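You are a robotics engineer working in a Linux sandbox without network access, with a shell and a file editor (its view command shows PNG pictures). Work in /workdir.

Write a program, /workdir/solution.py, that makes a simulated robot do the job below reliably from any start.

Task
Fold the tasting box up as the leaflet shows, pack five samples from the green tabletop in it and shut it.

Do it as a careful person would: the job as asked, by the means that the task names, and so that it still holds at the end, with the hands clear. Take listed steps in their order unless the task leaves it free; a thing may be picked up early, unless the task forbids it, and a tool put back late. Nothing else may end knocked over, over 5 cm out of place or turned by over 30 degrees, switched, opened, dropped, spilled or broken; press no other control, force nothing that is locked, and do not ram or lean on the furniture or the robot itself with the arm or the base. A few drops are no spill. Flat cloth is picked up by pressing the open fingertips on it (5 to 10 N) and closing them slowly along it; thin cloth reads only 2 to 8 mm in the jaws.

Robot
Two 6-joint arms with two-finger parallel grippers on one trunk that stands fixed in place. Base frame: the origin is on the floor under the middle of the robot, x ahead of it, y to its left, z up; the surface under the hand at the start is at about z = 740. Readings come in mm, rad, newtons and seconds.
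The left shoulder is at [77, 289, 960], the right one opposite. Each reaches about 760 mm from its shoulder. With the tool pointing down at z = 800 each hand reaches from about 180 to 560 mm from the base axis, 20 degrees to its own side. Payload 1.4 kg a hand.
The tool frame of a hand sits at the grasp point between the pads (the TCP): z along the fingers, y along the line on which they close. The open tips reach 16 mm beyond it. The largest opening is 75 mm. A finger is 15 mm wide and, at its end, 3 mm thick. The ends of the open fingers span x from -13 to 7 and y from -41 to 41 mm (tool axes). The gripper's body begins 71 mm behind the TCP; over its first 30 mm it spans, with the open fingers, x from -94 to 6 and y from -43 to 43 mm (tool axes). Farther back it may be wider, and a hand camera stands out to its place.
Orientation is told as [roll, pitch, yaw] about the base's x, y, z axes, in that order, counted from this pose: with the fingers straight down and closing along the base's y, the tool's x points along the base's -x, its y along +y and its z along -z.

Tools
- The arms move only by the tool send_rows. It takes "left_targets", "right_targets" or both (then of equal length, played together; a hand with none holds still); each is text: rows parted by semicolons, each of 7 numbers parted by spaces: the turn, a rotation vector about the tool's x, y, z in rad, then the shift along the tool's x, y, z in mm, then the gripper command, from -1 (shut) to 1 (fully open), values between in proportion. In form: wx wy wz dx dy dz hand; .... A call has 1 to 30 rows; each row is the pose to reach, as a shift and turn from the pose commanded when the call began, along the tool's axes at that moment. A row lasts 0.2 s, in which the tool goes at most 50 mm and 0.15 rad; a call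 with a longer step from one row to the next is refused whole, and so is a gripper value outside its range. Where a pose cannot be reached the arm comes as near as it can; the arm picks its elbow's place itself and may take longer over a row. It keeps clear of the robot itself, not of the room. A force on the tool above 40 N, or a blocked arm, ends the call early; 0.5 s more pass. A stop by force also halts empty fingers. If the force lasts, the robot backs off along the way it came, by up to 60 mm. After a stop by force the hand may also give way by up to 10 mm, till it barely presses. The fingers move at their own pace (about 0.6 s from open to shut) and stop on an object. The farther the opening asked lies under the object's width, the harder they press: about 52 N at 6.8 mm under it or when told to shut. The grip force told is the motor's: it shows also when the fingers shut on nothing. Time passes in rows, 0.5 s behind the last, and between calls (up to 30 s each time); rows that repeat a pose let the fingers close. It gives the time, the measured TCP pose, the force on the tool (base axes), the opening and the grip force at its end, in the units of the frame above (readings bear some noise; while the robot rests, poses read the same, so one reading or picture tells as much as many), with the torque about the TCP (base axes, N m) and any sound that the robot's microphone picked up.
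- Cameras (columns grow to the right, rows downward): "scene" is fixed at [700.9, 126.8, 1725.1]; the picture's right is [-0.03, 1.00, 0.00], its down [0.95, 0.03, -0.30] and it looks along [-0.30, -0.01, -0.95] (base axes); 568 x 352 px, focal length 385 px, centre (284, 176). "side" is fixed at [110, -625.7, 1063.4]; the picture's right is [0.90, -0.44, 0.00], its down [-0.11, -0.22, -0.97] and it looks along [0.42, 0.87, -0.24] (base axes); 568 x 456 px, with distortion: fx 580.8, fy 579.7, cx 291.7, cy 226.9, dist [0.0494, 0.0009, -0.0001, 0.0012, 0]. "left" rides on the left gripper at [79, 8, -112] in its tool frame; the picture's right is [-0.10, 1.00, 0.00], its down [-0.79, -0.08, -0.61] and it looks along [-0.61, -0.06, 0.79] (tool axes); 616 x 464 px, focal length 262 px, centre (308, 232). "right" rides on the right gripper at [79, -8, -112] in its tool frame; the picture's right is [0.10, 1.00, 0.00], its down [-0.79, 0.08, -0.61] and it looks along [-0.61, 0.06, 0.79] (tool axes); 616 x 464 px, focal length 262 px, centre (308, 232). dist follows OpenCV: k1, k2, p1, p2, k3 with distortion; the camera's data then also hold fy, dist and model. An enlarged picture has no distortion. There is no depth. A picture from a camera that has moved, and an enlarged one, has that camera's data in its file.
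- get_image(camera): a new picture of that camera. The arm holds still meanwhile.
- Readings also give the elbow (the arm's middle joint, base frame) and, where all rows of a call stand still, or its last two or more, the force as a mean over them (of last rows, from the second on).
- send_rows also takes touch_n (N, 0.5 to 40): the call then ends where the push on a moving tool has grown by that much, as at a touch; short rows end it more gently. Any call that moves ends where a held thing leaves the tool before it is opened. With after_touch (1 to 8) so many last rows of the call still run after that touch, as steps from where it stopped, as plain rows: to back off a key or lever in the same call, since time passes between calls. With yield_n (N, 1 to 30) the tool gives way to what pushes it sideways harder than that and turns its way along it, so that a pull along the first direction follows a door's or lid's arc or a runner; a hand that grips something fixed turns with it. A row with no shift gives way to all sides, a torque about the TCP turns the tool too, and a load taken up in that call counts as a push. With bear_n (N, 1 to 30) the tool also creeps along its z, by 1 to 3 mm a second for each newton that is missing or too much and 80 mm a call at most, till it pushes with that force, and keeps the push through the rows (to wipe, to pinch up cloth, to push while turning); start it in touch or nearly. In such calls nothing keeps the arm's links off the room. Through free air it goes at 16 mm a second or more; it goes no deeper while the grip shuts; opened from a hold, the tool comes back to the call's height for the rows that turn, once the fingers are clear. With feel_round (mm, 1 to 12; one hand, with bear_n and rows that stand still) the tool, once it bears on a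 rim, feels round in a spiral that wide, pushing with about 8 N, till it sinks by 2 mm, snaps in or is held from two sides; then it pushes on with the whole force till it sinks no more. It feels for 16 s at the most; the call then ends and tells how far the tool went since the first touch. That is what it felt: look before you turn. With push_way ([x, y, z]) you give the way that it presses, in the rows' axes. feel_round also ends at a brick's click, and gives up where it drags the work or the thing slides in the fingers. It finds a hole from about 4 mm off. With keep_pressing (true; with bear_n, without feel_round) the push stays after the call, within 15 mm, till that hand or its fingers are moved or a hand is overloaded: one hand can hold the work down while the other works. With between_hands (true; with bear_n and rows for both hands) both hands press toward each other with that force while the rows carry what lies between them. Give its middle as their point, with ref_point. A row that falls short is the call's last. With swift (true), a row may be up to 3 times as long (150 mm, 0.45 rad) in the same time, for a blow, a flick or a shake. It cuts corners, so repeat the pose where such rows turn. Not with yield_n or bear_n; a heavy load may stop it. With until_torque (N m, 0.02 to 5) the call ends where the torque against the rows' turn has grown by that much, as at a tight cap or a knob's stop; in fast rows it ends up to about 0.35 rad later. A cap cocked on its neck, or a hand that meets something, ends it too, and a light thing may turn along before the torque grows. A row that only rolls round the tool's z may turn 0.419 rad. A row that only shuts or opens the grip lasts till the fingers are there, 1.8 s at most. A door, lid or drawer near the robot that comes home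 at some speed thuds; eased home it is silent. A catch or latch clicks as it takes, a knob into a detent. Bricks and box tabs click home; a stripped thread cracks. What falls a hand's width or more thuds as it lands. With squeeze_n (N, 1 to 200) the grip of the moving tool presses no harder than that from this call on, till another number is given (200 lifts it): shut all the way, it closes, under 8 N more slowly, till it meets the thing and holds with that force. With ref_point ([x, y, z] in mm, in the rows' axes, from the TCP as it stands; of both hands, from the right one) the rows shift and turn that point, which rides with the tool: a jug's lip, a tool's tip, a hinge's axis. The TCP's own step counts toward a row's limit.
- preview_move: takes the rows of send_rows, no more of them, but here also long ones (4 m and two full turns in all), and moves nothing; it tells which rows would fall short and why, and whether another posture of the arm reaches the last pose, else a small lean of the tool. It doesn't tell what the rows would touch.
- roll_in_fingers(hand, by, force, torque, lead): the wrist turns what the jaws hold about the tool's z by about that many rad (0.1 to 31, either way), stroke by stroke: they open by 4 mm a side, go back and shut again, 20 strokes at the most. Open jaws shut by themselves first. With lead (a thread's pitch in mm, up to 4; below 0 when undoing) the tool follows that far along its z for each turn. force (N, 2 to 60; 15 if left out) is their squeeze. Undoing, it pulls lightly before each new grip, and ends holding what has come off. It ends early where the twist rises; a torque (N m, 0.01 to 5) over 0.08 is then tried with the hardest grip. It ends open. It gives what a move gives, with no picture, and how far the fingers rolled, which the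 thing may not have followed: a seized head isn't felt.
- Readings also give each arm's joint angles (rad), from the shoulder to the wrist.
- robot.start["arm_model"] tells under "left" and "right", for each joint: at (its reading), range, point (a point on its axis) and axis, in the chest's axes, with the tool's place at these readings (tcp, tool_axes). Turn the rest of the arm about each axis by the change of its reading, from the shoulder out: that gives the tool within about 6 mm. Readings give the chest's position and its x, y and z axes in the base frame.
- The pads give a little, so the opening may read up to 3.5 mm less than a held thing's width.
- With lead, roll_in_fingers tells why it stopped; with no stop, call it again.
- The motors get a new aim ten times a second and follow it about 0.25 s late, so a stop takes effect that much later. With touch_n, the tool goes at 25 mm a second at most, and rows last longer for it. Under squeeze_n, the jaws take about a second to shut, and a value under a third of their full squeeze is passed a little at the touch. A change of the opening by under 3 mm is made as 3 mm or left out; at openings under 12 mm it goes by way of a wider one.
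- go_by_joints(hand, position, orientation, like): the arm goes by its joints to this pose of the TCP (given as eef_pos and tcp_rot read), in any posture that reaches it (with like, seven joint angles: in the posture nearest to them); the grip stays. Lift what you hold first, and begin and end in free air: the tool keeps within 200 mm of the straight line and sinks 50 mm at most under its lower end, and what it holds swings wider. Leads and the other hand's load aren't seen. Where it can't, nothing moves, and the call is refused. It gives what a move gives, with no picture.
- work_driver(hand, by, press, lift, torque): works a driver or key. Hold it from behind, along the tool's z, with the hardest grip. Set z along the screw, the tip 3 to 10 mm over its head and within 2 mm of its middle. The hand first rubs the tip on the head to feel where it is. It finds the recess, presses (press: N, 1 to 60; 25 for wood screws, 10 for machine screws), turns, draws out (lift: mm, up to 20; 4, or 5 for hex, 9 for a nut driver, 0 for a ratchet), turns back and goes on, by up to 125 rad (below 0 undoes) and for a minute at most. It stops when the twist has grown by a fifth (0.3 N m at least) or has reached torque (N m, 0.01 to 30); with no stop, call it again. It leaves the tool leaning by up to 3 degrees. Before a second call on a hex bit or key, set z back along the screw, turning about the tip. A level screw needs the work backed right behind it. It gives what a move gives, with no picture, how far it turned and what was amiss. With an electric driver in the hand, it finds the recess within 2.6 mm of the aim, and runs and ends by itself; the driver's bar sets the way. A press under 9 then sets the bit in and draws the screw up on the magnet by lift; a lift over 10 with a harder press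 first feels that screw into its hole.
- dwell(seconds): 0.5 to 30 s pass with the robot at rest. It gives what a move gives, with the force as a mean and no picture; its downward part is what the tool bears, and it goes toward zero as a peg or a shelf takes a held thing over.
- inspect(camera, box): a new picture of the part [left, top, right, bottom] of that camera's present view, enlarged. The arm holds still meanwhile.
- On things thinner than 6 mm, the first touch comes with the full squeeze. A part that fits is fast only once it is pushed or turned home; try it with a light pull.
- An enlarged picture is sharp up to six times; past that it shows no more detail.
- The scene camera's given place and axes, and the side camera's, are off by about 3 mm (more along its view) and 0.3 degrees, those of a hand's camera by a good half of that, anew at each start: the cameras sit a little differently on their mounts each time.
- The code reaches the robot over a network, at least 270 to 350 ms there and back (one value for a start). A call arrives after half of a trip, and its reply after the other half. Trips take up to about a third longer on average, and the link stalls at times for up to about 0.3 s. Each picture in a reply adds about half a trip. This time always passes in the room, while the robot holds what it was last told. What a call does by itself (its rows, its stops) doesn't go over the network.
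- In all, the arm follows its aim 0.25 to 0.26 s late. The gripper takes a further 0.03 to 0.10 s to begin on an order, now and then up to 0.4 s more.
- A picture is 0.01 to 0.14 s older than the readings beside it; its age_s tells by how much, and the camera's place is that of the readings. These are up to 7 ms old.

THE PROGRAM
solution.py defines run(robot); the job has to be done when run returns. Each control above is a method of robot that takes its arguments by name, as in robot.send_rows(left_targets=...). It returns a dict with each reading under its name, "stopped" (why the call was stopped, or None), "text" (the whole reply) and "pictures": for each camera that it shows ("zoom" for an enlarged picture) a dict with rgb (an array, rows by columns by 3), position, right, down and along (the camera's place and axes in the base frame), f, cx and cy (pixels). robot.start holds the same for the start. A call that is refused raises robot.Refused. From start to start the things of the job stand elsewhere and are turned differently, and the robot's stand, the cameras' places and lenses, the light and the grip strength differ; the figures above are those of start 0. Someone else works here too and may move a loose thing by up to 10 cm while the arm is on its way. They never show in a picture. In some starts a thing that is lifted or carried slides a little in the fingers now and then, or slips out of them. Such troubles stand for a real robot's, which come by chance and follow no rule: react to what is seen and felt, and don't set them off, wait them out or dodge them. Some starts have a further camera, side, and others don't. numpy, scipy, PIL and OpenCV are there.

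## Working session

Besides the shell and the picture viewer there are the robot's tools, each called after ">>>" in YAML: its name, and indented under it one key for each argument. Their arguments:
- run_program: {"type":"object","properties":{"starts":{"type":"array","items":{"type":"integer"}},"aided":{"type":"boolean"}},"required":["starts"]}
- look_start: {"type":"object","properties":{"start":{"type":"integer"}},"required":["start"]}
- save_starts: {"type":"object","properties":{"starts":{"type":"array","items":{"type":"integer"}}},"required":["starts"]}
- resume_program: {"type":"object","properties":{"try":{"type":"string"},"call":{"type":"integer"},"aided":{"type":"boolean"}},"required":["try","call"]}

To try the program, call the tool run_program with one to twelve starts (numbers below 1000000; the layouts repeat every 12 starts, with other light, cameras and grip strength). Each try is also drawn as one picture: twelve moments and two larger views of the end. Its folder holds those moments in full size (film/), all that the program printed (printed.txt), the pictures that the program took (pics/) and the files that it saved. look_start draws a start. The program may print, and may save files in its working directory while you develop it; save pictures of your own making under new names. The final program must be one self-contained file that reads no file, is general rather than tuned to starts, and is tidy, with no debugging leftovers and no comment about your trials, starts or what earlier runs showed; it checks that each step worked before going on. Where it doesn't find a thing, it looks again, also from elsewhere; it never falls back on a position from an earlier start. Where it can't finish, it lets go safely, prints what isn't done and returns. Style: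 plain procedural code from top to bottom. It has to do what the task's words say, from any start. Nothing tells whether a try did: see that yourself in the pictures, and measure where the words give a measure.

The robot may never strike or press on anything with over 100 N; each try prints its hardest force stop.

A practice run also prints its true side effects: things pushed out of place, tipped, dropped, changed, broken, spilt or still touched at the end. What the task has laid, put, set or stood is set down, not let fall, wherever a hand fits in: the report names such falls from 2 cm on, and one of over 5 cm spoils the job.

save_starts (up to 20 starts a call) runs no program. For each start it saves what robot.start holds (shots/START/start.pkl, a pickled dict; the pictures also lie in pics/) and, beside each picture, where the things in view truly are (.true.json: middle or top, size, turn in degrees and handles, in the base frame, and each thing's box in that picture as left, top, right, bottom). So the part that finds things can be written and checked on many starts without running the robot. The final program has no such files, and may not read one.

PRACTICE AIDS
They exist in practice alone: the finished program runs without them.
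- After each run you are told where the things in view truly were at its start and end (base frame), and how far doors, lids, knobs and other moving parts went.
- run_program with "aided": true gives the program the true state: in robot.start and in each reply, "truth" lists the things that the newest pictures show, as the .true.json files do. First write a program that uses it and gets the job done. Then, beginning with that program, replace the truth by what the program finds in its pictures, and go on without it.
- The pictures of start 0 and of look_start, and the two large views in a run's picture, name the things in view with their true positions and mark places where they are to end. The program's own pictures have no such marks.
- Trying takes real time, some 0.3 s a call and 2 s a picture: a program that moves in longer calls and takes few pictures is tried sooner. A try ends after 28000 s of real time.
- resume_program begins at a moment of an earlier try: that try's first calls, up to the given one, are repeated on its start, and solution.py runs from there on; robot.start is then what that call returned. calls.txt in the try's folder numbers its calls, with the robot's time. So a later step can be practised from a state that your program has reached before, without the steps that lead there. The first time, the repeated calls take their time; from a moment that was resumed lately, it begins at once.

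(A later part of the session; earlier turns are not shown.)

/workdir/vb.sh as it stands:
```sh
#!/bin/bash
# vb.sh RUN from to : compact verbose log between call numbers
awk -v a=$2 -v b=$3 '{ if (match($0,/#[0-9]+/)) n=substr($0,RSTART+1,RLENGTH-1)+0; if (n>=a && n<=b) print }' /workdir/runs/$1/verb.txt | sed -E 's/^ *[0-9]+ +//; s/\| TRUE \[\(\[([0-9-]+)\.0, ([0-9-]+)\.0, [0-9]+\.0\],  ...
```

```bash
cd /workdir; W=190 ./vb.sh 070_start219 264 420 | head -90
```

```text
#264 look l moved 2: ns=75 nfe=80 nbe=80 fs=84 ffe=79 fbe=85 x=422 y=200 yaw=-0 
==== #264 fold_front
#265 come_to_rest l[-102 42 69] e[0 0 -1] F[6 -1 0] w50.1 N0 
#267 look l moved 0: ns=75 nfe=82 nbe=80 fs=84 ffe=78 fbe=85 x=422 y=201 yaw=-0 
#268 pinch l[-98 41 18] e[-2 -1 3] F[-7 -2 7] w2 N57 
#271 come_to_rest l[-88 43 17] e[8 1 2] F[3 1 16] w2.1 N57 r[35 -199 100] e[1 -1 -2] F[9 3 -2] w74.7 N0 
#273 look r moved 13: front=36 top=3 inner=2 ns=83 nfe=82 nbe=80 fs=80 ffe=78 fbe=86 x=447 y=206 yaw=3 
#274 come_to_rest l[-105 44 17] e[2 2 2] F[-3 4 18] w2 N57 r[38 -201 60] e[3 -5 -2] F[1 1 2] w15.9 N0 
#276 look r moved 11: front=36 top=2 inner=2 ns=85 nfe=82 nbe=80 fs=80 ffe=79 fbe=85 x=437 y=122 yaw=-0 
#278 roll_front r[33 -75 31] e[-2 -5 -9] F[-2 -2 7] w59.8 N1 
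UNREACHABLE right stroke 1431 roll_front 1463 [471. 54. 770.] (array([0.7, 1.4, 0.2, 1.3, 1.8, 0.6]), np.float64(-0.08634259321956052))
#279 let_go r[20 -80 72] e[0 -4 -8] F[-4 -4 -1] w74.9 N0 
#280 let_go l[-94 56 110] e[5 -2 0] F[-1 -2 -3] w24 N0 
#281 look moved 1: front=90 top=74 inner=105 ns=82 nfe=82 nbe=80 fs=85 ffe=79 fbe=85 x=437 y=123 yaw=-0 
#282 come_to_rest r[30 -72 74] e[-5 1 4] F[-5 -5 3] w35.9 N0 
#284 look r moved 7: front=51 top=49 inner=60 ns=79 nfe=82 nbe=80 fs=83 ffe=69 fbe=83 x=443 y=126 yaw=1 
#285 come_to_rest l[-104 43 69] e[-1 1 -1] F[0 1 1] w50 N0 
#287 look l moved 0: front=50 top=47 inner=58 ns=78 nfe=82 nbe=80 fs=84 ffe=69 fbe=83 x=443 y=126 yaw=1 
#288 pinch l[-98 42 17] e[-2 0 2] F[-6 1 4] w2.1 N57 
#289 come_to_rest l[-96 47 15] e[0 5 0] F[-3 4 18] w2 N57 r[38 -200 62] e[3 -3 0] F[1 1 3] w15.9 N0 
#291 look r moved 3: front=51 top=47 inner=60 ns=84 nfe=82 nbe=80 fs=84 ffe=69 fbe=87 x=444 y=93 yaw=1 
#293 roll_front r[29 -66 27] e[-6 4 -13] F[-1 0 6] w60 N1 
#294 send_rows STOP stopped in row 8 (right hand): the held thing left the tool; the commanded pose is now the measured one {'stopped in row 8 (right hand)': 'the held thing left the tool; t
#295 let_go r[26 -63 48] e[0 -1 -22] F[3 2 -2] w48.8 N1 
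#296 let_go l[-94 56 108] e[3 -3 -2] F[-1 -1 -4] w24 N0 
#297 look moved 5: front=91 top=74 inner=105 ns=87 nfe=82 nbe=80 fs=88 ffe=69 fbe=87 x=441 y=90 yaw=0 
#299 come_to_rest r[34 -76 66] e[-1 -3 -4] F[4 4 -1] w35.7 N0 
#301 look r moved 4: front=51 top=52 inner=62 ns=80 nfe=82 nbe=80 fs=84 ffe=64 fbe=85 x=442 y=93 yaw=1 
#303 come_to_rest l[-102 42 69] e[1 0 -1] F[1 0 2] w50 N0 
#305 look l moved 0: front=48 top=50 inner=61 ns=81 nfe=82 nbe=80 fs=85 ffe=64 fbe=85 x=442 y=93 yaw=1 
#306 pinch l[-99 42 17] e[-2 0 2] F[-8 1 4] w2.1 N57 
#307 come_to_rest l[-101 42 16] e[-4 0 1] F[-4 -2 16] w2 N57 r[38 -202 63] e[2 -5 1] F[0 0 3] w15.7 N0 
#309 look r moved 2: front=52 top=42 inner=45 ns=85 nfe=82 nbe=80 fs=84 ffe=64 fbe=84 x=440 y=92 yaw=1 
#311 roll_front r[15 -95 -4] e[-20 -25 -45] F[1 -1 0] w60.5 N0 
UNREACHABLE right stroke 1431 roll_front 1463 [476. 25. 770.] (array([0.6, 1.4, 0.2, 1.3, 1.7, 0.5]), np.float64(-0.06915667469919753))
#312 let_go r[13 -86 44] e[4 6 4] F[2 3 -2] w75 N0 
#313 let_go l[-92 60 109] e[1 -2 -1] F[0 -2 -4] w24.1 N0 
#314 look moved 10: front=52 top=48 inner=61 ns=77 nfe=82 nbe=80 fs=82 ffe=64 fbe=84 x=446 y=100 yaw=1 
#315 come_to_rest l[-103 42 70] e[0 0 0] F[3 2 3] w50.1 N0 
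#317 look l moved 1: front=52 top=54 inner=67 ns=76 nfe=82 nbe=80 fs=81 ffe=64 fbe=83 x=446 y=100 yaw=1 
#318 pinch l[-99 41 20] e[-2 -1 5] F[-8 0 6] w2 N57 
#319 come_to_rest l[-93 36 19] e[4 -6 4] F[-2 -1 17] w2 N57 r[26 -204 51] e[-10 -7 -11] F[-9 -1 2] w16.2 N0 
#321 look r moved 13: front=45 top=50 inner=61 ns=85 nfe=82 nbe=80 fs=81 ffe=64 fbe=84 x=450 y=77 yaw=-1 
#323 roll_front r[36 -54 45] e[1 16 5] F[3 4 11] w60.2 N2 
#324 send_rows STOP stopped in row 2 (right hand): FORCE
#325 let_go r[16 -74 58] e[-1 0 -12] F[1 -1 -2] w75 N0 
#326 let_go l[-92 61 109] e[5 -2 -1] F[0 -1 -3] w24 N0 
#327 look moved 5: front=52 top=50 inner=61 ns=77 nfe=82 nbe=80 fs=84 ffe=64 fbe=83 x=453 y=81 yaw=-0 
STUCK folding the front wall
#328 let_go r[1 -82 91] e[-4 -4 -23] F[0 -2 -2] w75 N0 
#329 let_go l[-99 77 148] e[2 -1 -3] F[-1 0 -4] w46 N0 
```

```bash
cd /workdir; cat dev/final/a_kin.py | sed -n 1,182p
```

```text
"""Folds the tasting box as its leaflet shows, packs five samples in it and shuts it.

Lengths are in mm. The box's frame has its origin under the middle of its floor, u along the front wall
(the 'near' end at -u, the 'far' end at +u), v from the front wall toward the lid, and z up.
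"""
from types import SimpleNamespace

import cv2
import numpy as np
from scipy import ndimage
from scipy.optimize import least_squares
from scipy.spatial import cKDTree
from scipy.spatial.transform import Rotation

L, R = 'left', 'right'
SIGN = {L: 1.0, R: -1.0}
TABLE = 740.0
S = SimpleNamespace()


class Stuck(Exception):
    """A step that could not be done."""


# ---------------------------------------------------------------- poses

DOWN = np.diag([-1.0, 1.0, -1.0])
X, Y, Z = np.eye(3)


def pose(turn=None, place=(0, 0, 0)):
    T = np.eye(4)
    if turn is not None:
        T[:3, :3] = turn
    T[:3, 3] = place
    return T


def shift(*by):
    return pose(None, np.hstack(by))


def inv(T):
    return pose(T[:3, :3].T, -T[:3, :3].T @ T[:3, 3])


def apply(T, points):
    return np.asarray(points, float) @ T[:3, :3].T + T[:3, 3]


def rot(axis, rad):
    x, y, z = axis
    K = np.array([[0, -z, y], [z, 0, -x], [-y, x, 0]])
    return np.eye(3) + np.sin(rad) * K + (1 - np.cos(rad)) * K @ K


def turn_about(point, axis, degrees):
    turn = rot(axis, np.radians(degrees))
    return pose(turn, point - turn @ point)


def from_vector(x):
    return pose(Rotation.from_rotvec(x[:3]).as_matrix(), x[3:6])


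def turn_vector(T):
    return Rotation.from_matrix(T[:3, :3]).as_rotvec()


def blend(A, B, part, at=(0, 0, 0)):
    """The pose that far from A to B, with the tool's point `at` on a straight line."""
    turn = A[:3, :3] @ Rotation.from_rotvec(turn_vector(inv(A) @ B) * part).as_matrix()
    return pose(turn, (1 - part) * apply(A, at) + part * apply(B, at) - turn @ at)


def steps(A, B, mm, rad):
    D = inv(A) @ B
    return int(max(1, np.ceil(np.linalg.norm(D[:3, 3]) / mm), np.ceil(np.linalg.norm(turn_vector(D)) / rad)))


# ---------------------------------------------------------------- the arms

JOINT_LOW = np.array([-2.583, -1.536, 0.035, -1.536, 0.035, -2.059])
JOINT_HIGH = np.array([3.019, 2.059, 3.054, 1.536, 3.107, 2.059])
JOINT_ZERO = np.array([0, 0, np.pi / 2, 0, np.pi / 2, 0])
JOINT_PLACES = np.array([[0, 0, 0], [20, 0, 0], [20, 0, 264], [265, 0, 324], [339, 0, 324], [339, 0, 324.0]])
TOOL_AT_ZERO = pose(rot(Y, np.pi / 2), (505.3, 0, 280))
LINK_KG = np.array([0, 1.47, 0.98, 0.47, 0.4, 0.7])


def arm_base(hand):
    return np.array([60, 300 * SIGN[hand], 960])


def chain(hand, q):
    """The tool's pose for these joint angles, and a point and the direction of each joint's axis."""
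    s = SIGN[hand]
    T, places, axes = shift(arm_base(hand)), [], []
    for place, axis, rad in zip(JOINT_PLACES, (-s * Z, Y, Y, Y, s * Z, -s * X), q - JOINT_ZERO):
        places.append(apply(T, place))
        axes.append(T[:3, :3] @ axis)
        T = T @ turn_about(place, axis, np.degrees(rad))
    return T @ TOOL_AT_ZERO, np.array(places), np.array(axes)


def jacobian(hand, q):
    T, places, axes = chain(hand, q)
    return np.vstack([np.cross(axes, T[:3, 3] - places).T, axes.T])


def weight_torques(hand, q):
    T, places, axes = chain(hand, q)
    middles = np.vstack([places[0], (places[1:4] + places[2:5]) / 2, places[4] + np.outer([10, 80], T[:3, 2])])
    levers = np.cumsum((LINK_KG[:, None] * middles)[::-1], 0)[::-1] - np.cumsum(LINK_KG[::-1])[::-1, None] * places
    return (np.cross(levers, -9.81e-3 * Z) * axes).sum(1)


def solve_joints(hand, T):
    """Elbow-up joint angles for a tool pose, and how far (rad, or mm / 100) they stay within the arm's limits."""
    s = SIGN[hand]
    wrist = T[:3, 3] - 166.3 * T[:3, 2] - 44 * T[:3, 0] - arm_base(hand)
    bearing = np.arctan2(wrist[1], wrist[0])
    turn = rot(Z, -bearing) @ T[:3, :3]
    swing = np.arcsin(np.clip(turn[1, 2], -1, 1))
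    pitch = (np.arctan2(-turn[2, 2], turn[0, 2]) + np.pi / 2) % (2 * np.pi) - np.pi / 2
    x = rot(Z, -swing) @ rot(Y, -pitch) @ turn[:, 0]
    out, up = np.hypot(*wrist[:2]) - 20 - 74 * np.cos(pitch), wrist[2] + 74 * np.sin(pitch)
    upper, fore, span = 264.0, np.hypot(245, 60), np.hypot(out, up)
    bend = np.arccos(np.clip((span ** 2 - upper ** 2 - fore ** 2) / (2 * upper * fore), -1, 1))
    shoulder = np.arctan2(out, up) - np.arctan2(fore * np.sin(bend), upper + fore * np.cos(bend))
    elbow = bend + np.arctan2(60, 245)
    q = np.array([-s * bearing, shoulder, elbow, pitch - shoulder - elbow + np.pi / 2, np.pi / 2 + s * swing,
                  -s * np.arctan2(x[1], -x[2])])
    return q, min((q - JOINT_LOW).min(), (JOINT_HIGH - q).min(), (upper + fore - span) / 100)


# What sets the true hand apart from its reading, in mrad and mm: joint offsets, sag per N m of weight,
# backlash, the place of the arm's base, and the camera's place on its mount.
USUAL_ERRORS = np.r_[np.zeros(6), 0, 1, 1, 8, 17, 0, -3.7, -1.2, -0.8, -0.8, -0.8, -0.5, 0, -19, 0, 0, 0, -3, np.zeros(6)]
ERROR_SPREAD = np.r_[8, 10, 10, 30, 30, 30, 0.01, 1, 1, 5, 10, 0.01, [1] * 6, 8, 10, 8, 12, 10, 6, [3] * 3, [1.7] * 3]


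def true_tool(hand, q, drag=0, errors=None):
    """Where the tool truly is at these joint readings; drag (-1 to 1) is the way each motor last pulled."""
    e = S.arm[hand].errors if errors is None else errors
    T = chain(hand, q + (e[:6] + e[6:12] * weight_torques(hand, q) + e[12:18] * drag) / 1000)[0]
    return shift(arm_base(hand)) @ from_vector(np.r_[e[18:21] / 1000, e[21:24]]) @ shift(-arm_base(hand)) @ T


def joints_for(hand, T):
    """The joint readings at which the tool truly has this pose, and their margin."""
    aim = T
    for _ in range(2):
        aim = aim @ inv(true_tool(hand, solve_joints(hand, aim)[0])) @ T
    return solve_joints(hand, aim)


def read_pose(reply, hand):
    turn = Rotation.from_euler('xyz', reply[hand + '_tcp_rot']).as_matrix() @ DOWN
    return pose(turn, reply[hand + '_eef_pos'])


# ---------------------------------------------------------------- the hands' shape, in the tool's frame

TIP = np.array([-3.0, 0, 16])


def fingertip(side, width):
    return TIP + (0, side * width / 2, 0)


def block(xs, ys, zs):
    return np.array([(x, y, z) for x in xs for y in ys for z in zs], float)


def hand_parts(width):
    """The corners of convex parts: two fingers, their carriages, the body, the motor and the camera."""
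    finger = np.vstack([block((-13, 7), (0, 3), [16]), block((-94, 6), (0, 23), [-49])])
    carriage = block((-94, 6), (0, 25), (-49, -65))
    parts = [(part + (0, width / 2, 0)) * (1, side, 1) for part in (finger, carriage) for side in (1, -1)]
    return parts + [block((-94, 6), (-43, 43), (-62, -80)), block((-74, -14), (-30, 30), (-80, -150)),
                    block((64, 94), (-22, 22), (-96, -128))]
```

```bash
cd /workdir; for s in 212 213 214 215 216 217; do echo == $s; grep -E "roll_front|lead_tabs|press_tabs|heard|STOP" runs/070_start$s/verb.txt | sed -E 's/^ *[0-9]+ +//; s/ +/ /g; s/\[ /[/g' | awk '/roll_front/{f=1} f' | head -12 | cut -c1-110; done; grep -n "look(" dev/final/g_lid.py dev/final/h_pack.py
```

```text
== 212
#280 roll_front r[33 -77 36] e[-2 -7 -4] F[-3 -4 8] w60.2 N1 
#281 roll_front r[29 -73 13] e[-6 0 -3] F[7 8 -2] w8.4 N55 
#282 lead_tabs_in r[35 -73 24] e[0 0 -4] F[0 2 -5] w8.7 N31 
#283 lead_tabs_in r[31 -73 16] e[-4 0 -2] F[1 1 24] w8.7 N31 
#284 lead_tabs_in r[31 -73 16] e[-4 0 -2] F[1 2 23] w8.7 N31 
#285 lead_tabs_in r[31 -73 16] e[-4 0 -2] F[0 1 22] w8.7 N31 
#286 lead_tabs_in r[31 -73 16] e[-4 0 -2] F[0 1 23] w8.7 N32 
#287 lead_tabs_in r[37 -73 28] e[2 0 0] F[-3 -1 0] w8.4 N55 
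#288 lead_tabs_in r[34 -73 22] e[-1 0 4] F[-3 -2 24] w8.7 N34 
#289 lead_tabs_in r[34 -73 21] e[-1 0 3] F[-2 -1 24] w9.0 N24 
#290 send_rows {'heard': 'click, click'}
#290 lead_tabs_in r[33 -74 17] e[-2 -1 -1] F[0 1 24] w9.2 N18 
== 213
#247 roll_front r[35 -77 38] e[0 -7 -2] F[-5 -4 9] w60.0 N1 
#248 roll_front r[32 -74 16] e[-3 -1 0] F[5 5 -1] w8.4 N58 
#249 lead_tabs_in r[35 -74 25] e[0 -1 -3] F[-2 0 0] w8.4 N59 
#250 lead_tabs_in r[31 -75 18] e[-4 -2 0] F[0 2 24] w8.7 N31 
#251 lead_tabs_in r[31 -75 18] e[-4 -2 0] F[0 1 22] w8.7 N24 
#252 lead_tabs_in r[31 -75 17] e[-4 -2 -1] F[-1 1 22] w9.1 N20 
#253 send_rows {'heard': 'click, click'}
#253 lead_tabs_in r[32 -75 12] e[-3 -2 -6] F[0 3 20] w9.5 N14 
== 214
#246 roll_front r[36 -77 32] e[0 -7 -9] F[-7 -6 7] w60.3 N0 
#247 roll_front r[33 -74 10] e[-2 -1 -6] F[10 8 -3] w8.5 N58 
#248 lead_tabs_in r[38 -73 29] e[3 0 1] F[10 8 -1] w8.5 N57 
#249 lead_tabs_in r[34 -73 23] e[-1 0 5] F[-1 -1 25] w8.5 N35 
#250 lead_tabs_in r[34 -73 22] e[-1 0 4] F[0 1 24] w8.9 N24 
#251 send_rows {'heard': 'click, click'}
#251 lead_tabs_in r[35 -74 21] e[0 -1 3] F[-2 0 25] w9.2 N19 
== 215
#270 roll_front r[34 -77 36] e[-1 -7 -5] F[-5 -5 8] w60.0 N0 
#271 roll_front r[29 -73 12] e[-6 0 -4] F[7 8 -2] w8.4 N56 
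#272 lead_tabs_in r[33 -73 25] e[-2 0 -3] F[-1 2 0] w8.4 N56 
#273 lead_tabs_in r[30 -74 17] e[-5 -1 -1] F[3 4 24] w8.7 N35 
#274 lead_tabs_in r[30 -74 17] e[-5 -1 -1] F[-2 1 23] w9.0 N24 
#275 send_rows {'heard': 'click, click'}
#275 lead_tabs_in r[30 -74 13] e[-5 -1 -5] F[-1 2 22] w9.3 N19 
== 216
#225 roll_front r[34 -77 37] e[-1 -7 -4] F[-4 -4 8] w59.6 N0 
#226 roll_front r[31 -73 11] e[-4 0 -5] F[8 9 -3] w8.5 N52 
#227 lead_tabs_in r[35 -72 28] e[0 1 0] F[2 3 1] w8.5 N52 
#228 lead_tabs_in r[32 -75 22] e[-3 -2 4] F[1 2 27] w8.7 N32 
#229 lead_tabs_in r[32 -75 22] e[-3 -2 4] F[2 3 26] w9.0 N27 
#230 send_rows {'heard': 'click, click'}
#230 lead_tabs_in r[33 -74 17] e[-2 -1 -1] F[0 1 23] w9.4 N18 
== 217
#249 roll_front r[36 -77 35] e[1 -7 -6] F[-5 -6 8] w60.5 N1 
#250 roll_front r[32 -72 13] e[-3 1 -3] F[6 6 -2] w8.5 N52 
#251 lead_tabs_in r[33 -73 24] e[-2 0 -4] F[-1 0 0] w8.5 N53 
#252 lead_tabs_in r[31 -74 18] e[-4 -1 0] F[-1 0 23] w8.7 N32 
#253 lead_tabs_in r[31 -74 18] e[-4 -1 0] F[-2 1 23] w8.8 N27 
#254 send_rows {'heard': 'click, click'}
#254 lead_tabs_in r[31 -73 16] e[-4 0 -2] F[-1 1 22] w9.1 N18 
#373 send_rows STOP stopped in row 10 (right hand): the held thing left the tool; the commanded pose is now th
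dev/final/g_lid.py:30:    if look(R) > 15:
dev/final/g_lid.py:59:    look(*hands, unsure=unsure)
dev/final/h_pack.py:272:        look()
dev/final/h_pack.py:290:    look()
dev/final/h_pack.py:320:            look()
dev/final/h_pack.py:391:    if look(L, R) > 15:
dev/final/h_pack.py:479:    look(unsure=S.doubt)
dev/final/h_pack.py:485:    look(unsure=('lid',))
```

```bash
cd /workdir; for d in runs/06[6-8]_* runs/070_*; do [ -f $d/verb.txt ] || continue; awk -v d=$d '/==== .*fold_front/{f=1} /==== .*raise_back_wall/{f=0} f&&/roll_front r/{r++} f&&/lead_tabs_in/{l++} f&&/press_tabs/{p++} f&&/STOP|UNREACH/{s++} f&&/let_go l/{g++} END{printf "%s r%d l%d p%d stops%d letgo%d | ", substr(d,6), r,l,p,s,g}' $d/verb.txt; done; echo
```

```text
067_start148 r2 l4 p0 stops0 letgo0 | 067_start149 r2 l4 p0 stops0 letgo0 | 067_start150 r2 l10 p0 stops0 letgo0 | 067_start159 r3 l3 p0 stops1 letgo1 | 067_start26 r2 l4 p0 stops0 letgo0 | 067_start31 r2 l9 p0 stops0 letgo0 | 067_start32 r2 l4 p0 stops0 letgo0 | 067_start33 r2 l5 p0 stops0 letgo0 | 068_start200 r2 l4 p0 stops0 letgo0 | 068_start201 r2 l4 p0 stops0 letgo0 | 068_start202 r2 l4 p0 stops0 letgo0 | 068_start203 r0 l0 p0 stops0 letgo0 | 068_start204 r2 l4 p0 stops0 letgo0 | 068_start205 r2 l9 p0 stops0 letgo0 | 068_start206 r2 l4 p0 stops0 letgo0 | 068_start207 r5 l5 p0 stops1 letgo1 | 068_start208 r2 l3 p0 stops0 letgo0 | 068_start209 r0 l0 p0 stops0 letgo0 | 068_start210 r2 l4 p0 stops0 letgo0 | 068_start211 r2 l10 p0 stops0 letgo0 | 070_start212 r2 l9 p0 stops0 letgo0 | 070_start213 r2 l5 p0 stops0 letgo0 | 070_start214 r2 l4 p0 stops0 letgo0 | 070_start215 r2 l4 p0 stops0 letgo0 | 070_start216 r2 l4 p0 stops0 letgo0 | 070_start217 r2 l4 p0 stops0 letgo0 | 070_start218 r2 l4 p0 stops0 letgo0 | 070_start219 r4 l0 p0 stops4 letgo5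 | 070_start220 r2 l4 p0 stops0 letgo0 | 070_start221 r2 l3 p0 stops0 letgo0 | 070_start222 r2 l9 p0 stops0 letgo0 | 070_start223 r14 l40 p0 stops1 letgo4 | 
```

```bash
cd /workdir; cat dev/sub.py; cat dev/final/h_pack.py
```

```text
def sub(f,a,b,n=1):
    f=f if '/' in f else [x for x in __import__('glob').glob('/workdir/dev/final/'+f+'_*.py')][0]
    s=open(f).read(); assert s.count(a)>=1,(f,a); open(f,'w').write(s.replace(a,b) if n==0 else s.replace(a,b,n))
def redef(f,name,new):
    """replaces the top-level function `name` by the text `new`"""
    import re
    f=f if '/' in f else [x for x in __import__('glob').glob('/workdir/dev/final/'+f+'_*.py')][0]
    s=open(f).read(); i=s.index('def %s('%name) if s.startswith('def %s('%name) else s.index('\ndef %s('%name)+1
    m=re.search(r'\n\n\n\S',s[i:]); j=i+m.start()+3 if m else len(s)
    open(f,'w').write((s[:i]+(new.strip('\n')+'\n\n\n' if new else '')+s[j:]).rstrip('\n')+'\n')
# ---------------------------------------------------------------- packing

OVER_WALLS = 92


def packed_samples():
    """The samples in the tray, whose places are kept in the box's frame, in the base frame."""
    return [{**place, **dict(zip('xy', apply(frame_of(S.box), (place['x'], place['y'], 0)))), 'yaw': place['yaw'] + S.box['yaw']}
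            for place in S.packed]


def in_box_frame(sample):
    u, v, _ = apply(inv(frame_of(S.box)), (sample['x'], sample['y'], 0))
    return {**sample, 'x': u, 'y': v, 'yaw': sample['yaw'] - S.box['yaw']}


def points_around(sample):
    """The outlines of everything else that is in the way of fingers at this sample, with their heights over its foot."""
    others = [other for other in S.samples + packed_samples() if other is not sample]
    points = np.vstack([placed(BOX, S.box, BOX.rim)] + [placed(SAMPLE, other, SAMPLE.rim) for other in others])
    points[:, 2] -= TABLE + sample.get('z', 0)
    return np.vstack([np.c_[S.fixtures, np.full(len(S.fixtures), 20)], points[(points[:, 2] > 0) & (points[:, 2] < 60)]])


def across(frame, u, v, z, lean):
    """The right hand's jaws across a sample that lies along the frame's v."""
    return tool((u, v, z), 90, (-lean, -22), frame=frame)


def plan_grasp(sample, others, spare=0):
    """The hand's pose, its opening and the fingertips' height for picking this sample up, or None if it can't be.
    A sample that leans is taken nearer its lower end, with the hand tilted along with it as far as can be."""
    yaw = (sample['yaw'] + 135) % 180 - 135
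    tilt = sample.get('tilt', 0) * np.cos(np.radians(sample['yaw'] - yaw))
    middle = apply(frame_of({**sample, 'yaw': yaw, 'tilt': tilt}), (0, -np.clip(tilt / 3, -10, 10), 11))
    frame = pose(rot(Z, np.radians(yaw)), middle - 11 * Z)
    (u, v, _), flare = apply(inv(frame), others).T, 0.3 * np.maximum(others[:, 2] - 22, 0)
    gaps = np.array([(s * u - flare)[(np.abs(v) < 24 - abs(tilt) / 5) & (s * u > 0)].min(initial=99) - 12.5 for s in END])
    near, far = np.clip((gaps - 7) / 2, 4, 15)
    for pitch in np.r_[np.arange(min(tilt, 0), -5, 10), 0] if gaps.min() > 11 + spare else ():
        for lean in sorted(range(spare - 14, 15 - spare, 2), key=abs):
            z = max(8, 5.5 + (25 + near + far) / 2 * np.sin(np.radians(abs(lean))))
            T = across(frame @ turn_about(11 * Z, X, pitch), (far - near) / 2, 0, z, lean)
            if all(reachable(R, shift(0, 0, up) @ T, 0.07) for up in (0, 70)):
                return T, 25 + near + far, z
    return None


def view_at_box(camera):
    """A view of the box and the open table without the known samples, in which all is ground but red glass and pale labels."""
    view = take(camera, surroundings(BOX, S.box, 40) if camera == 'scene' else None)
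    red, yellow = view.colours[..., 0], view.colours[..., 1]
    depth = np.hypot(red, yellow) * view.card.sum() / (1 + (np.hypot(red, yellow) * view.card).sum())
    cells = (on_plane(view, np.argwhere(depth >= 0)[:, ::-1], 0)[:, :2] - MAP[0, 0]) / 2
    table = values(ndimage.binary_erosion(S.open_table, iterations=5).astype(float), cells[:, ::-1]).reshape(depth.shape)
    view.clear *= (table > 0.5) | (silhouette(view, BOX, S.box, 1) > 0)
    view.green = view.clear * np.maximum(view.green, ramp(yellow - 0.6 * red, -0.03, 0.05) * ramp(depth, 0.5, 0.7))
    blank_out(view, [placed(SAMPLE, sample, SAMPLE.rim) for sample in S.samples + packed_samples()], 3)
    return view


def fit_sample(views, shape, near, **spread):
    found = refine(views, shape, near, dict(x=8, y=8, yaw=8, **spread), (10, 6, 4, 3))[0]
    return found if borne_out(views, shape, found, 12) else None


def look_at_sample(sample):
    """Sets the place of a sample on the open table right by the right hand's camera."""
    if 'z' not in sample:
        views = [take(R)]
        found = fit_sample(views, SAMPLE, search(views, SAMPLE, sample, 16, 12))
        if not found:
            S.samples = []
            raise Halted('the sample is not where it was')
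        sample.update(found)


def resting_places():
    """The ways in which a sample can lie in, on or against the box, as rows of x, y, z of its middle, yaw and tilt."""
    points = np.vstack([placed(BOX, S.box, rows) for rows in (BOX.rim, BOX.inside)]
                       + [placed(SAMPLE, sample, SAMPLE.rim) for sample in packed_samples()])
    heights = np.zeros(MAP.shape[:2])
    np.maximum.at(heights, tuple(np.clip((points[:, :2] - MAP[0, 0]) / 2, 0, np.array(heights.shape) - 1).astype(int).T),
                  points[:, 2] - TABLE)
    heights = ndimage.maximum_filter(heights, 7)
    grid = np.stack(np.meshgrid(np.arange(-138, 139, 6), np.arange(-120, 121, 6), [0]), -1).reshape(-1, 3)
    middles, tilts, along, rows = apply(frame_of(S.box), grid)[:, :2], np.radians(np.arange(-60, 61, 6)), np.arange(-35, 36, 7), []
    for yaw in np.radians(np.arange(0, 180, 15)):
        spots = middles[:, None, None] + np.outer(np.cos(tilts), along)[..., None] * (-np.sin(yaw), np.cos(yaw))
        under = values(heights, ((spots - MAP[0, 0]) / 2)[..., ::-1])
        z = (under - np.outer(np.sin(tilts), along)).max(2) + 11 - 4 * np.abs(np.sin(tilts))
        rows.append(np.c_[middles, TABLE + z.min(1), np.full(len(z), yaw), tilts[z.argmin(1)]])
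    return np.vstack(rows)


def spot_stray(views):
    """The sample that these views show in, on or against the box besides those that are packed, if any."""
    places, fits = resting_places(), []
    turns = Rotation.from_euler('ZX', places[:, 3:]).as_matrix()
    probes = np.array([(u, v, 9) for u in (-24, -6, 6, 24) for v in range(-24, 25, 12)], float)
    points = places[:, None, :3] + probes @ turns.transpose(0, 2, 1)
    lines = sum(values(view.clear - 2 * view.green, project(view, points)) for view in views).reshape(-1, 4, 5).sum(2)
    score = lines[:, 1] + lines[:, 2] - lines[:, ::3].max(1)
    for _ in range(6):
        k = score.argmax()
        middle, (yaw, tilt) = places[k, :3], np.degrees(places[k, 3:])
        score[(np.linalg.norm(places[:, :3] - middle, axis=1) < 14) & (np.abs(turns[:, :, 1] @ turns[k, :, 1]) > 0.9)] = -99
        for s in (1, -1):
            x, y, z = middle - turns[k] @ (0, 6 * s, 11)
            fits.append(fit_sample(views, FACE, dict(x=x, y=y, z=z - TABLE, yaw=yaw + 90 - 90 * s, tilt=s * tilt), z=3, tilt=9))
    return max(filter(None, fits), key=lambda fit: np.dot(agreement(views, FACE, fit), (1, -3)), default=None)


def spot_upright(views):
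    """Where these views agree that something stands as high as an upright sample's shoulder, and the height to meet it at."""
    votes = np.max([ndimage.gaussian_filter(sum(from_above(view, view.clear - 2 * view.green, z) for view in views), 2)
                    for z in (50, 60, 70, 80)], 0) * (np.linalg.norm(MAP - (S.box['x'], S.box['y']), axis=2) < 150)
    return (MAP.reshape(-1, 2)[votes.argmax()], 61) if votes.max() > 1.2 else None


def spot_lump(views):
    """Where these views show something unknown on the open table, and a height to meet it at."""
    for view in views:
        blank_out(view, [placed(SAMPLE, sample, SAMPLE.rim) for sample in S.samples], 4)
    votes = sum(from_above(view, view.clear - 3 * view.green, 6) for view in views)
    near = np.linalg.norm(MAP - arm_base(R)[:2], axis=2) < 640
    lumps = ndimage.label(large_parts(S.open_table & near & (votes > 1.5), 4, 120))[0]
    if lumps.any():
        return MAP[lumps == 1 + np.bincount(lumps.ravel())[1:].argmax()].mean(0), 12 if S.sweeps % 2 else 36
    return None


def note_stray(sample):
    """A sample that has slipped at the box is to be set down anew, unless it lies in the tray where no finger gets at it."""
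    u, v, z = np.abs(placed(SAMPLE, in_box_frame(sample), SAMPLE.rim)).max(0)
    inside = u < SIDE_U + 3 and v < WALL_V + 15 and z < TABLE + 55
    if inside and (S.tries_at_box > 5 or not (plan_grasp(sample, points_around(sample), -4) or drag_way(sample))):
        S.packed.append(in_box_frame(sample))
    else:
        S.samples.append(sample)


def sweep(point, height):
    """Sweeps the shut fingers through a sample that stands or leans there, so that it comes to lie flat."""
    def swept(heading, mm, up=0):
        spot = point + mm * np.array([np.cos(np.radians(heading)), np.sin(np.radians(heading))])
        return hovering(R, tool((*spot, height), (heading + 90) % 180 - 90, (-15, 0), frame=shift(0, 0, TABLE)), up * Z)

    def room(heading):
        spots = np.array([apply(swept(heading, mm), TIP)[:2] for mm in (-50, -25, 25, 50, 90)])
        return (min(fingers.query(spots[:3])[0].min(), 2 * fall.query(spots[2:])[0].min(), within_table(spots[-1]) - 60)
                - 999 * any(not reachable(R, swept(heading, mm, up)) for mm in (-50, 35) for up in (0, 60)))

    S.sweeps += 1
    fingers, fall = (cKDTree(points_around(dict(z=z))[:, :2]) for z in (height - 4, min(height - 4, 30)))
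    S.samples, heading = [], max(range(0, 360, 15), key=room)
    travel(R, swept(heading, -50, 60), 110, 0)
    glide(R, swept(heading, -50), 15)
    settle(R)
    glide(R, swept(heading, 35), 8)
    rise(R, 110, 15)


def drag_way(sample):
    """The shortest free way along which the sample can be drawn to a place where it can be picked up, if there is one."""
    def moved(by):
        return {**sample, 'x': sample['x'] + by[0], 'y': sample['y'] + by[1]}

    def room(by):
        return tree.query(placed(SAMPLE, moved(by), SAMPLE.rim[::2])[:, :2])[0].min()

    others, at_box = points_around(sample), 'z' in sample
    tree, inward = cKDTree(others[:, :2]), np.arctan2(arm_base(R)[1] - sample['y'], arm_base(R)[0] - sample['x'])
    least = min(8, room((0, 0)) - 1)
    for mm in range(15 if at_box else 30, 260, 15):
        for angle in inward + np.radians((0, 20, -20, 45, -45, 90, -90, 135, -135, 180)):
            unit = np.array([np.cos(angle), np.sin(angle)])
            if (within_table(np.array([sample['x'], sample['y']]) + mm * unit) > 50
                    and all(room(part * unit) > least for part in range(5, mm + 11 - 10 * at_box, 5))
                    and plan_grasp(moved(mm * unit), others, 6 - 8 * at_box)):
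                return mm, unit
    return None


def drag(sample):
    """Presses the shut fingers on a sample that is too far off or too crowded, and draws it to a free place."""
    def on_top(mm, up):
        def leant(lean, up):
            point = np.r_[middle[:2] + mm * unit + max(0, lean) / 5 * outward, middle[2] + up]
            if 'z' in sample:
                return hovering(R, tool(point, S.box['yaw'] + 90, (0, -22), frame=np.eye(4)), 0 * Z)
            return tool(point, np.degrees(np.arctan2(*outward[::-1])) - 90, -lean * outward, frame=np.eye(4))

        return leant(next((lean for lean in sorted(range(-30, 64), key=abs)
                           if all(reachable(R, leant(lean, up), 0.05) for up in (-2, 26))), 64), up)

    free_way = drag_way(sample)
    if not free_way:
        S.samples = []
        raise Halted('there is no free way for a sample')
    (length, unit), middle = free_way, apply(frame_of(sample), (0, 0, 24))
    outward = (middle - arm_base(R))[:2] / np.linalg.norm((middle - arm_base(R))[:2])
    travel(R, on_top(0, 26), OVER_WALLS, 0)
    look_at_sample(sample)
    middle = apply(frame_of(sample), (0, 0, 24))
    glide(R, on_top(0, 14), 10)
    settle(R, 6)
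    glide(R, on_top(0, 0), 3)
    glide(R, push=-4.5 * Z, rows=3)
    for mm in range(15, length + 1, 15):
        wait(R, 1)
        play()
        if apply(here(R), TIP)[2] < middle[2] - 13:
            break
        glide(R, on_top(mm, 0), 6, push=np.r_[2.5 * unit, -4.5])
    wait(R, 2)
    glide(R, rows=2)
    rise(R, OVER_WALLS, 15)
    play()
    S.samples = []


def holds_sample():
    play()
    return 17 < opening(R) < 31


def put_back():
    """Sets a sample that is still in the fingers down where it was picked up."""
    T, S.picked = S.picked, None
    if holds_sample():
        travel(R, shift(0, 0, 25) @ T, OVER_WALLS)
        glide(R, shift(0, 0, 3) @ T, 6)
        wait(R, 2)


def box_has_moved():
    """Whether the scene camera sees the table where the box should be."""
    view = take('scene', surroundings(BOX, S.box, 30))
    pixels = project(view, placed(BOX, S.box, BOX.inside))
    return values(view.green, pixels).sum() > 0.07 * values(view.clear, pixels).sum()


def free_place():
    """The farthest place in the tray with room for a sample and the fingers, and how high the samples lie there."""
    points = np.vstack([placed(SAMPLE, place, SAMPLE.rim) for place in S.packed] + [(0, 99, 0)])
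    taken = points[np.abs(points[:, 1]) < 46]

    def height(u):
        return taken[(taken[:, 0] > u - 27) & (taken[:, 0] < u + 17), 2].max(initial=TABLE + CARD) - TABLE

    u = min(range(62, -62, -1), key=lambda u: round(height(u) / 12))
    return u, height(u)


def put_in(z, overhang):
    """Lowers the sample, which may hang lower by `overhang`, into the tray and lets go. Tells if it was held till then."""
    def at(u, up):
        lean = lean_to_reach(R, lambda lean: across(frame_of(S.box), slot, 2, OVER_WALLS, lean), slot // 12)
        return hovering(R, across(frame_of(S.box), u, 2, z + 1 + floor, lean), up * Z)

    (slot, floor), carry = free_place(), OVER_WALLS + z - 6 + overhang
    rise(R, carry + 2, 18)
    wait(R, 2)
    for checked in range(3):
        travel(R, at(slot - 8, carry - z - floor), carry)
        if not holds_sample():
            return False
        if checked == 2 or not box_has_moved():
            break
        travel(R, hovering(R, S.picked, OVER_WALLS * Z), carry)
        look()
        if S.picked is None:
            return False
    glide(R, at(slot - 8, 28 + overhang), 14)
    settle(R)
    glide(R, at(slot - 8, 0), 6)
    if not holds_sample():
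        return False
    glide(R, at(slot, 0), 4)
    wait(R, 1)
    wait(R, 3, 31)
    S.packed.append(dict(x=slot, y=2, z=floor, yaw=0))
    return True


def take_stock():
    """Finds the samples that are still to be packed, wherever they have got to."""
    park(R, OVER_WALLS)
    look()
    missing = 5 - len(S.packed)
    of_table = find_samples(missing)
    if len(S.samples) >= missing:
        return
    of_box = [view_at_box('scene')]
    for spot in ((-35, -10, 130), (5, -45, 140)):
        travel(R, hovering(R, tool(spot, 0, (-8, 0)), 0 * Z), 130, 75)
        of_box.append(view_at_box(R))
    stray = spot_stray(of_box)
    hidden = not stray and S.sweeps < 4 and (spot_upright(of_box) or spot_lump(of_table))
    if stray:
        note_stray(stray)
    elif hidden:
        sweep(*hidden)
    elif not S.samples:
        S.lost = missing


def pack_one():
    S.doubt = ()
    if not S.samples:
        return take_stock()
    sample = min(S.samples, key=lambda s: ('z' not in s, plan_grasp(s, points_around(s)) is None, s['x']))
    at_box = 'z' in sample
    S.tries_at_box += at_box
    plan = plan_grasp(sample, points_around(sample), -4 * at_box)
    if plan:
        travel(R, shift(0, 0, 45) @ plan[0], OVER_WALLS + 16 * at_box, plan[1])
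        if not at_box:
            look()
            look_at_sample(sample)
            plan = plan_grasp(sample, points_around(sample), -4)
    if not plan:
        top = max(apply(frame_of(sample), [(0, -35, 11), (0, 35, 11)]), key=lambda point: point[2])
        return sweep(top[:2], max(60, top[2] - TABLE - 8)) if top[2] > TABLE + 45 else drag(sample)
    T, width, z = plan
    glide(R, shift(0, 0, 28) @ T, 12, width=width)
    settle(R)
    glide(R, T, 7)
    wait(R, 1)
    wait(R, 6, 0)
    play(25)
    rest, S.samples, S.picked = [other for other in S.samples if other is not sample], [], T
    if holds_sample() and put_in(z, min(25, abs(sample.get('tilt', 0)))):
        S.samples = rest
    else:
        print('A sample was missed or has slipped; looking again')
        wait(R, 3, min(width, opening(R) + 12))
        S.arm[R].lost = True
    S.picked = None
    rise(R, OVER_WALLS, 15)
    play(200)


def pack_samples():
    S.samples, S.sweeps, S.tries_at_box, S.lost = [], 0, 0, 0
    persist('packing the samples', lambda: len(S.packed) + S.lost == 5, pack_one, 40)


# ---------------------------------------------------------------- step 8: shutting the lid

def outside(name, r, **angles):
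    """The point on the outer face of the lid or flap, r from its crease, and the way into it, in the box's frame."""
    frame = inv(frame_of(S.box)) @ panel_frames({**S.box, **angles})[name]
    return apply(frame, PANELS[name][1] + (0, r, -CARD / 2)), frame[:3, 2]


def behind_lid(back, lid, off=0, farther=0):
    """The left hand with its upper fingertip on the lid, or that far off it, and the way in which it pushes."""
    r, lean = (np.interp(back + lid, (55, 100, 125, 145, 165), table) for table in ((60, 54, 52, 50, 47), (57, 53, 52, 49, 43)))
    point, inward = outside('lid', r + farther, back=back, lid=lid)
    return tool(point - off * inward, 0, (-12, lean), fingertip(-1, 64)), way(*inward)


def push_lid(back, lid, force, rows=4):
    T, inward = behind_lid(back, lid)
    glide(L, T, push=force * inward, rows=rows, at=fingertip(-1, 64))


def from_front(point):
    return tool(point, 0, (-10, -45))


def poke(point, force=(0, 0, 0), mm=20, rows=1):
    """The right hand's shut fingers go to this point from the front."""
    glide(R, from_front(point), mm, push=way(*force), rows=rows)


def lid_poses(box):
    """The farthest poses that the hands take to shut the lid, for the box at this place."""
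    move = frame_of(box) @ inv(frame_of(S.box))
    return {L: [move @ behind_lid(*how)[0] for how in ((box['back'], box['lid'], 50, 60), (91, 83))],
            R: [move @ from_front(point) for point in ((0, -85, 180), (0, -20, 170))]}


def swing_lid():
    """The left hand pushes the back wall up and the lid over, against the right hand at the front wall."""
    back, lid = S.box['back'], S.box['lid']
    travel(R, from_front((0, -105, 60)), OVER_WALLS, 0)
    travel(L, behind_lid(back, lid, 50, 60)[0], 130, 64)
    if look(L, R) > 15:
        raise Halted('the box has moved')
    glide(L, behind_lid(back, lid, 18, 50)[0])
    glide(L, behind_lid(back, lid, 12)[0], 15)
    poke((0, -92, 25))
    settle(L)
    settle(R)
    poke((0, -80, 25), mm=4)
    together()
    for b, l, force in ((58, 15, 1.5), (72, 18, 2), (90, 20, 3), (91, 35, 3.5), (91, 48, 3.5)):
        if b + l > back + lid:
            push_lid(max(b, back), max(l, lid), force)
    together()
    for stop in ((0, -105, 45), (0, -130, 120)):
        poke(stop)


def curl_flap(rest):
    """The right fingers come down on the flap round the lid's crease, curl it under and lead it into the tray."""
    def on_flap(lid, flap, force, rows=2):
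        point, inward = outside('flap', 30, back=90, lid=lid, flap=flap)
        poke(point, force * inward, 10, rows)

    poke((0, -85, 180))
    on_flap(35, rest, 0)
    settle(R)
    for lid in (45, 55, 65):
        on_flap(lid, rest, 0.5)
    for flap in np.linspace(rest, 104, 6)[1:]:
        on_flap(66, flap, 1 + 0.07 * (flap - rest))
    together()
    for lid in (70, 74):
        on_flap(lid, 105, 4.5, 4)
        push_lid(91, lid, 4)
        together()


def tuck_flap():
    """While the left hand bears on the lid, the right one pushes the flap's edge off the front wall and inside it."""
    push_lid(91, 80, 4)
    together()
    poke((0, -85, 64))
    settle(R)
    poke((0, -70, 61), mm=4)
    for v, force in ((-66, 4), (-63, 6)):
        poke((0, v, 61), (0, force, 0), rows=2)
        wait(R, 2)
    together()
    push_lid(91, 83, 4)
    together()
    poke((0, -85, 66), rows=3)
    poke((0, -130, 105))
    together()
    glide(L, rows=2)
    glide(L, S.arm[L].aim @ shift(0, 0, -60), 15)


def press_seam():
    """Presses the lid down till the fingertips rest on the front wall as well. Tells whether it went down."""
    def at(z):
        return tool((0, -65, z), 90, (-lean, 0))

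    lean = lean_to_reach(R, lambda lean: tool((0, -65, 105), 90, (-lean, 0)))
    travel(R, at(100), 100, 0)
    settle(R)
    for z, force in ((72, 0), (54, 5)):
        glide(R, at(z), 4, push=-force * Z)
        wait(R, 3)
        play()
        down = tip_height(here(R)) < z + 7
        if not down:
            break
    glide(R, rows=2)
    rise(R, 110, 15)
    return down


def work_on_lid():
    S.doubt, S.set['lid'] = ('back', 'lid'), False
    if S.box['back'] + S.box['lid'] < 155:
        if not in_reach(lid_poses(S.box)):
            bring_tray(PACKING_PLACE, 0, lid_poses)
            release_tray()
        swing_lid()
        curl_flap(S.box['flap'])
    rest, S.box = S.box['flap'], {**S.box, 'back': 88, 'lid': 84, 'flap': 88}
    tuck_flap()
    park(L, 130)
    look(unsure=S.doubt)
    if S.box['back'] + S.box['lid'] < 155:
        S.box['flap'] = min(rest, 56)
    elif press_seam():
        S.set['lid'], S.box['lid'] = True, 90
    park(R, 110)
    look(unsure=('lid',))


def shut_lid():
    persist('shutting the lid', lambda: S.set.get('lid') and S.box['lid'] > 78, work_on_lid)
```

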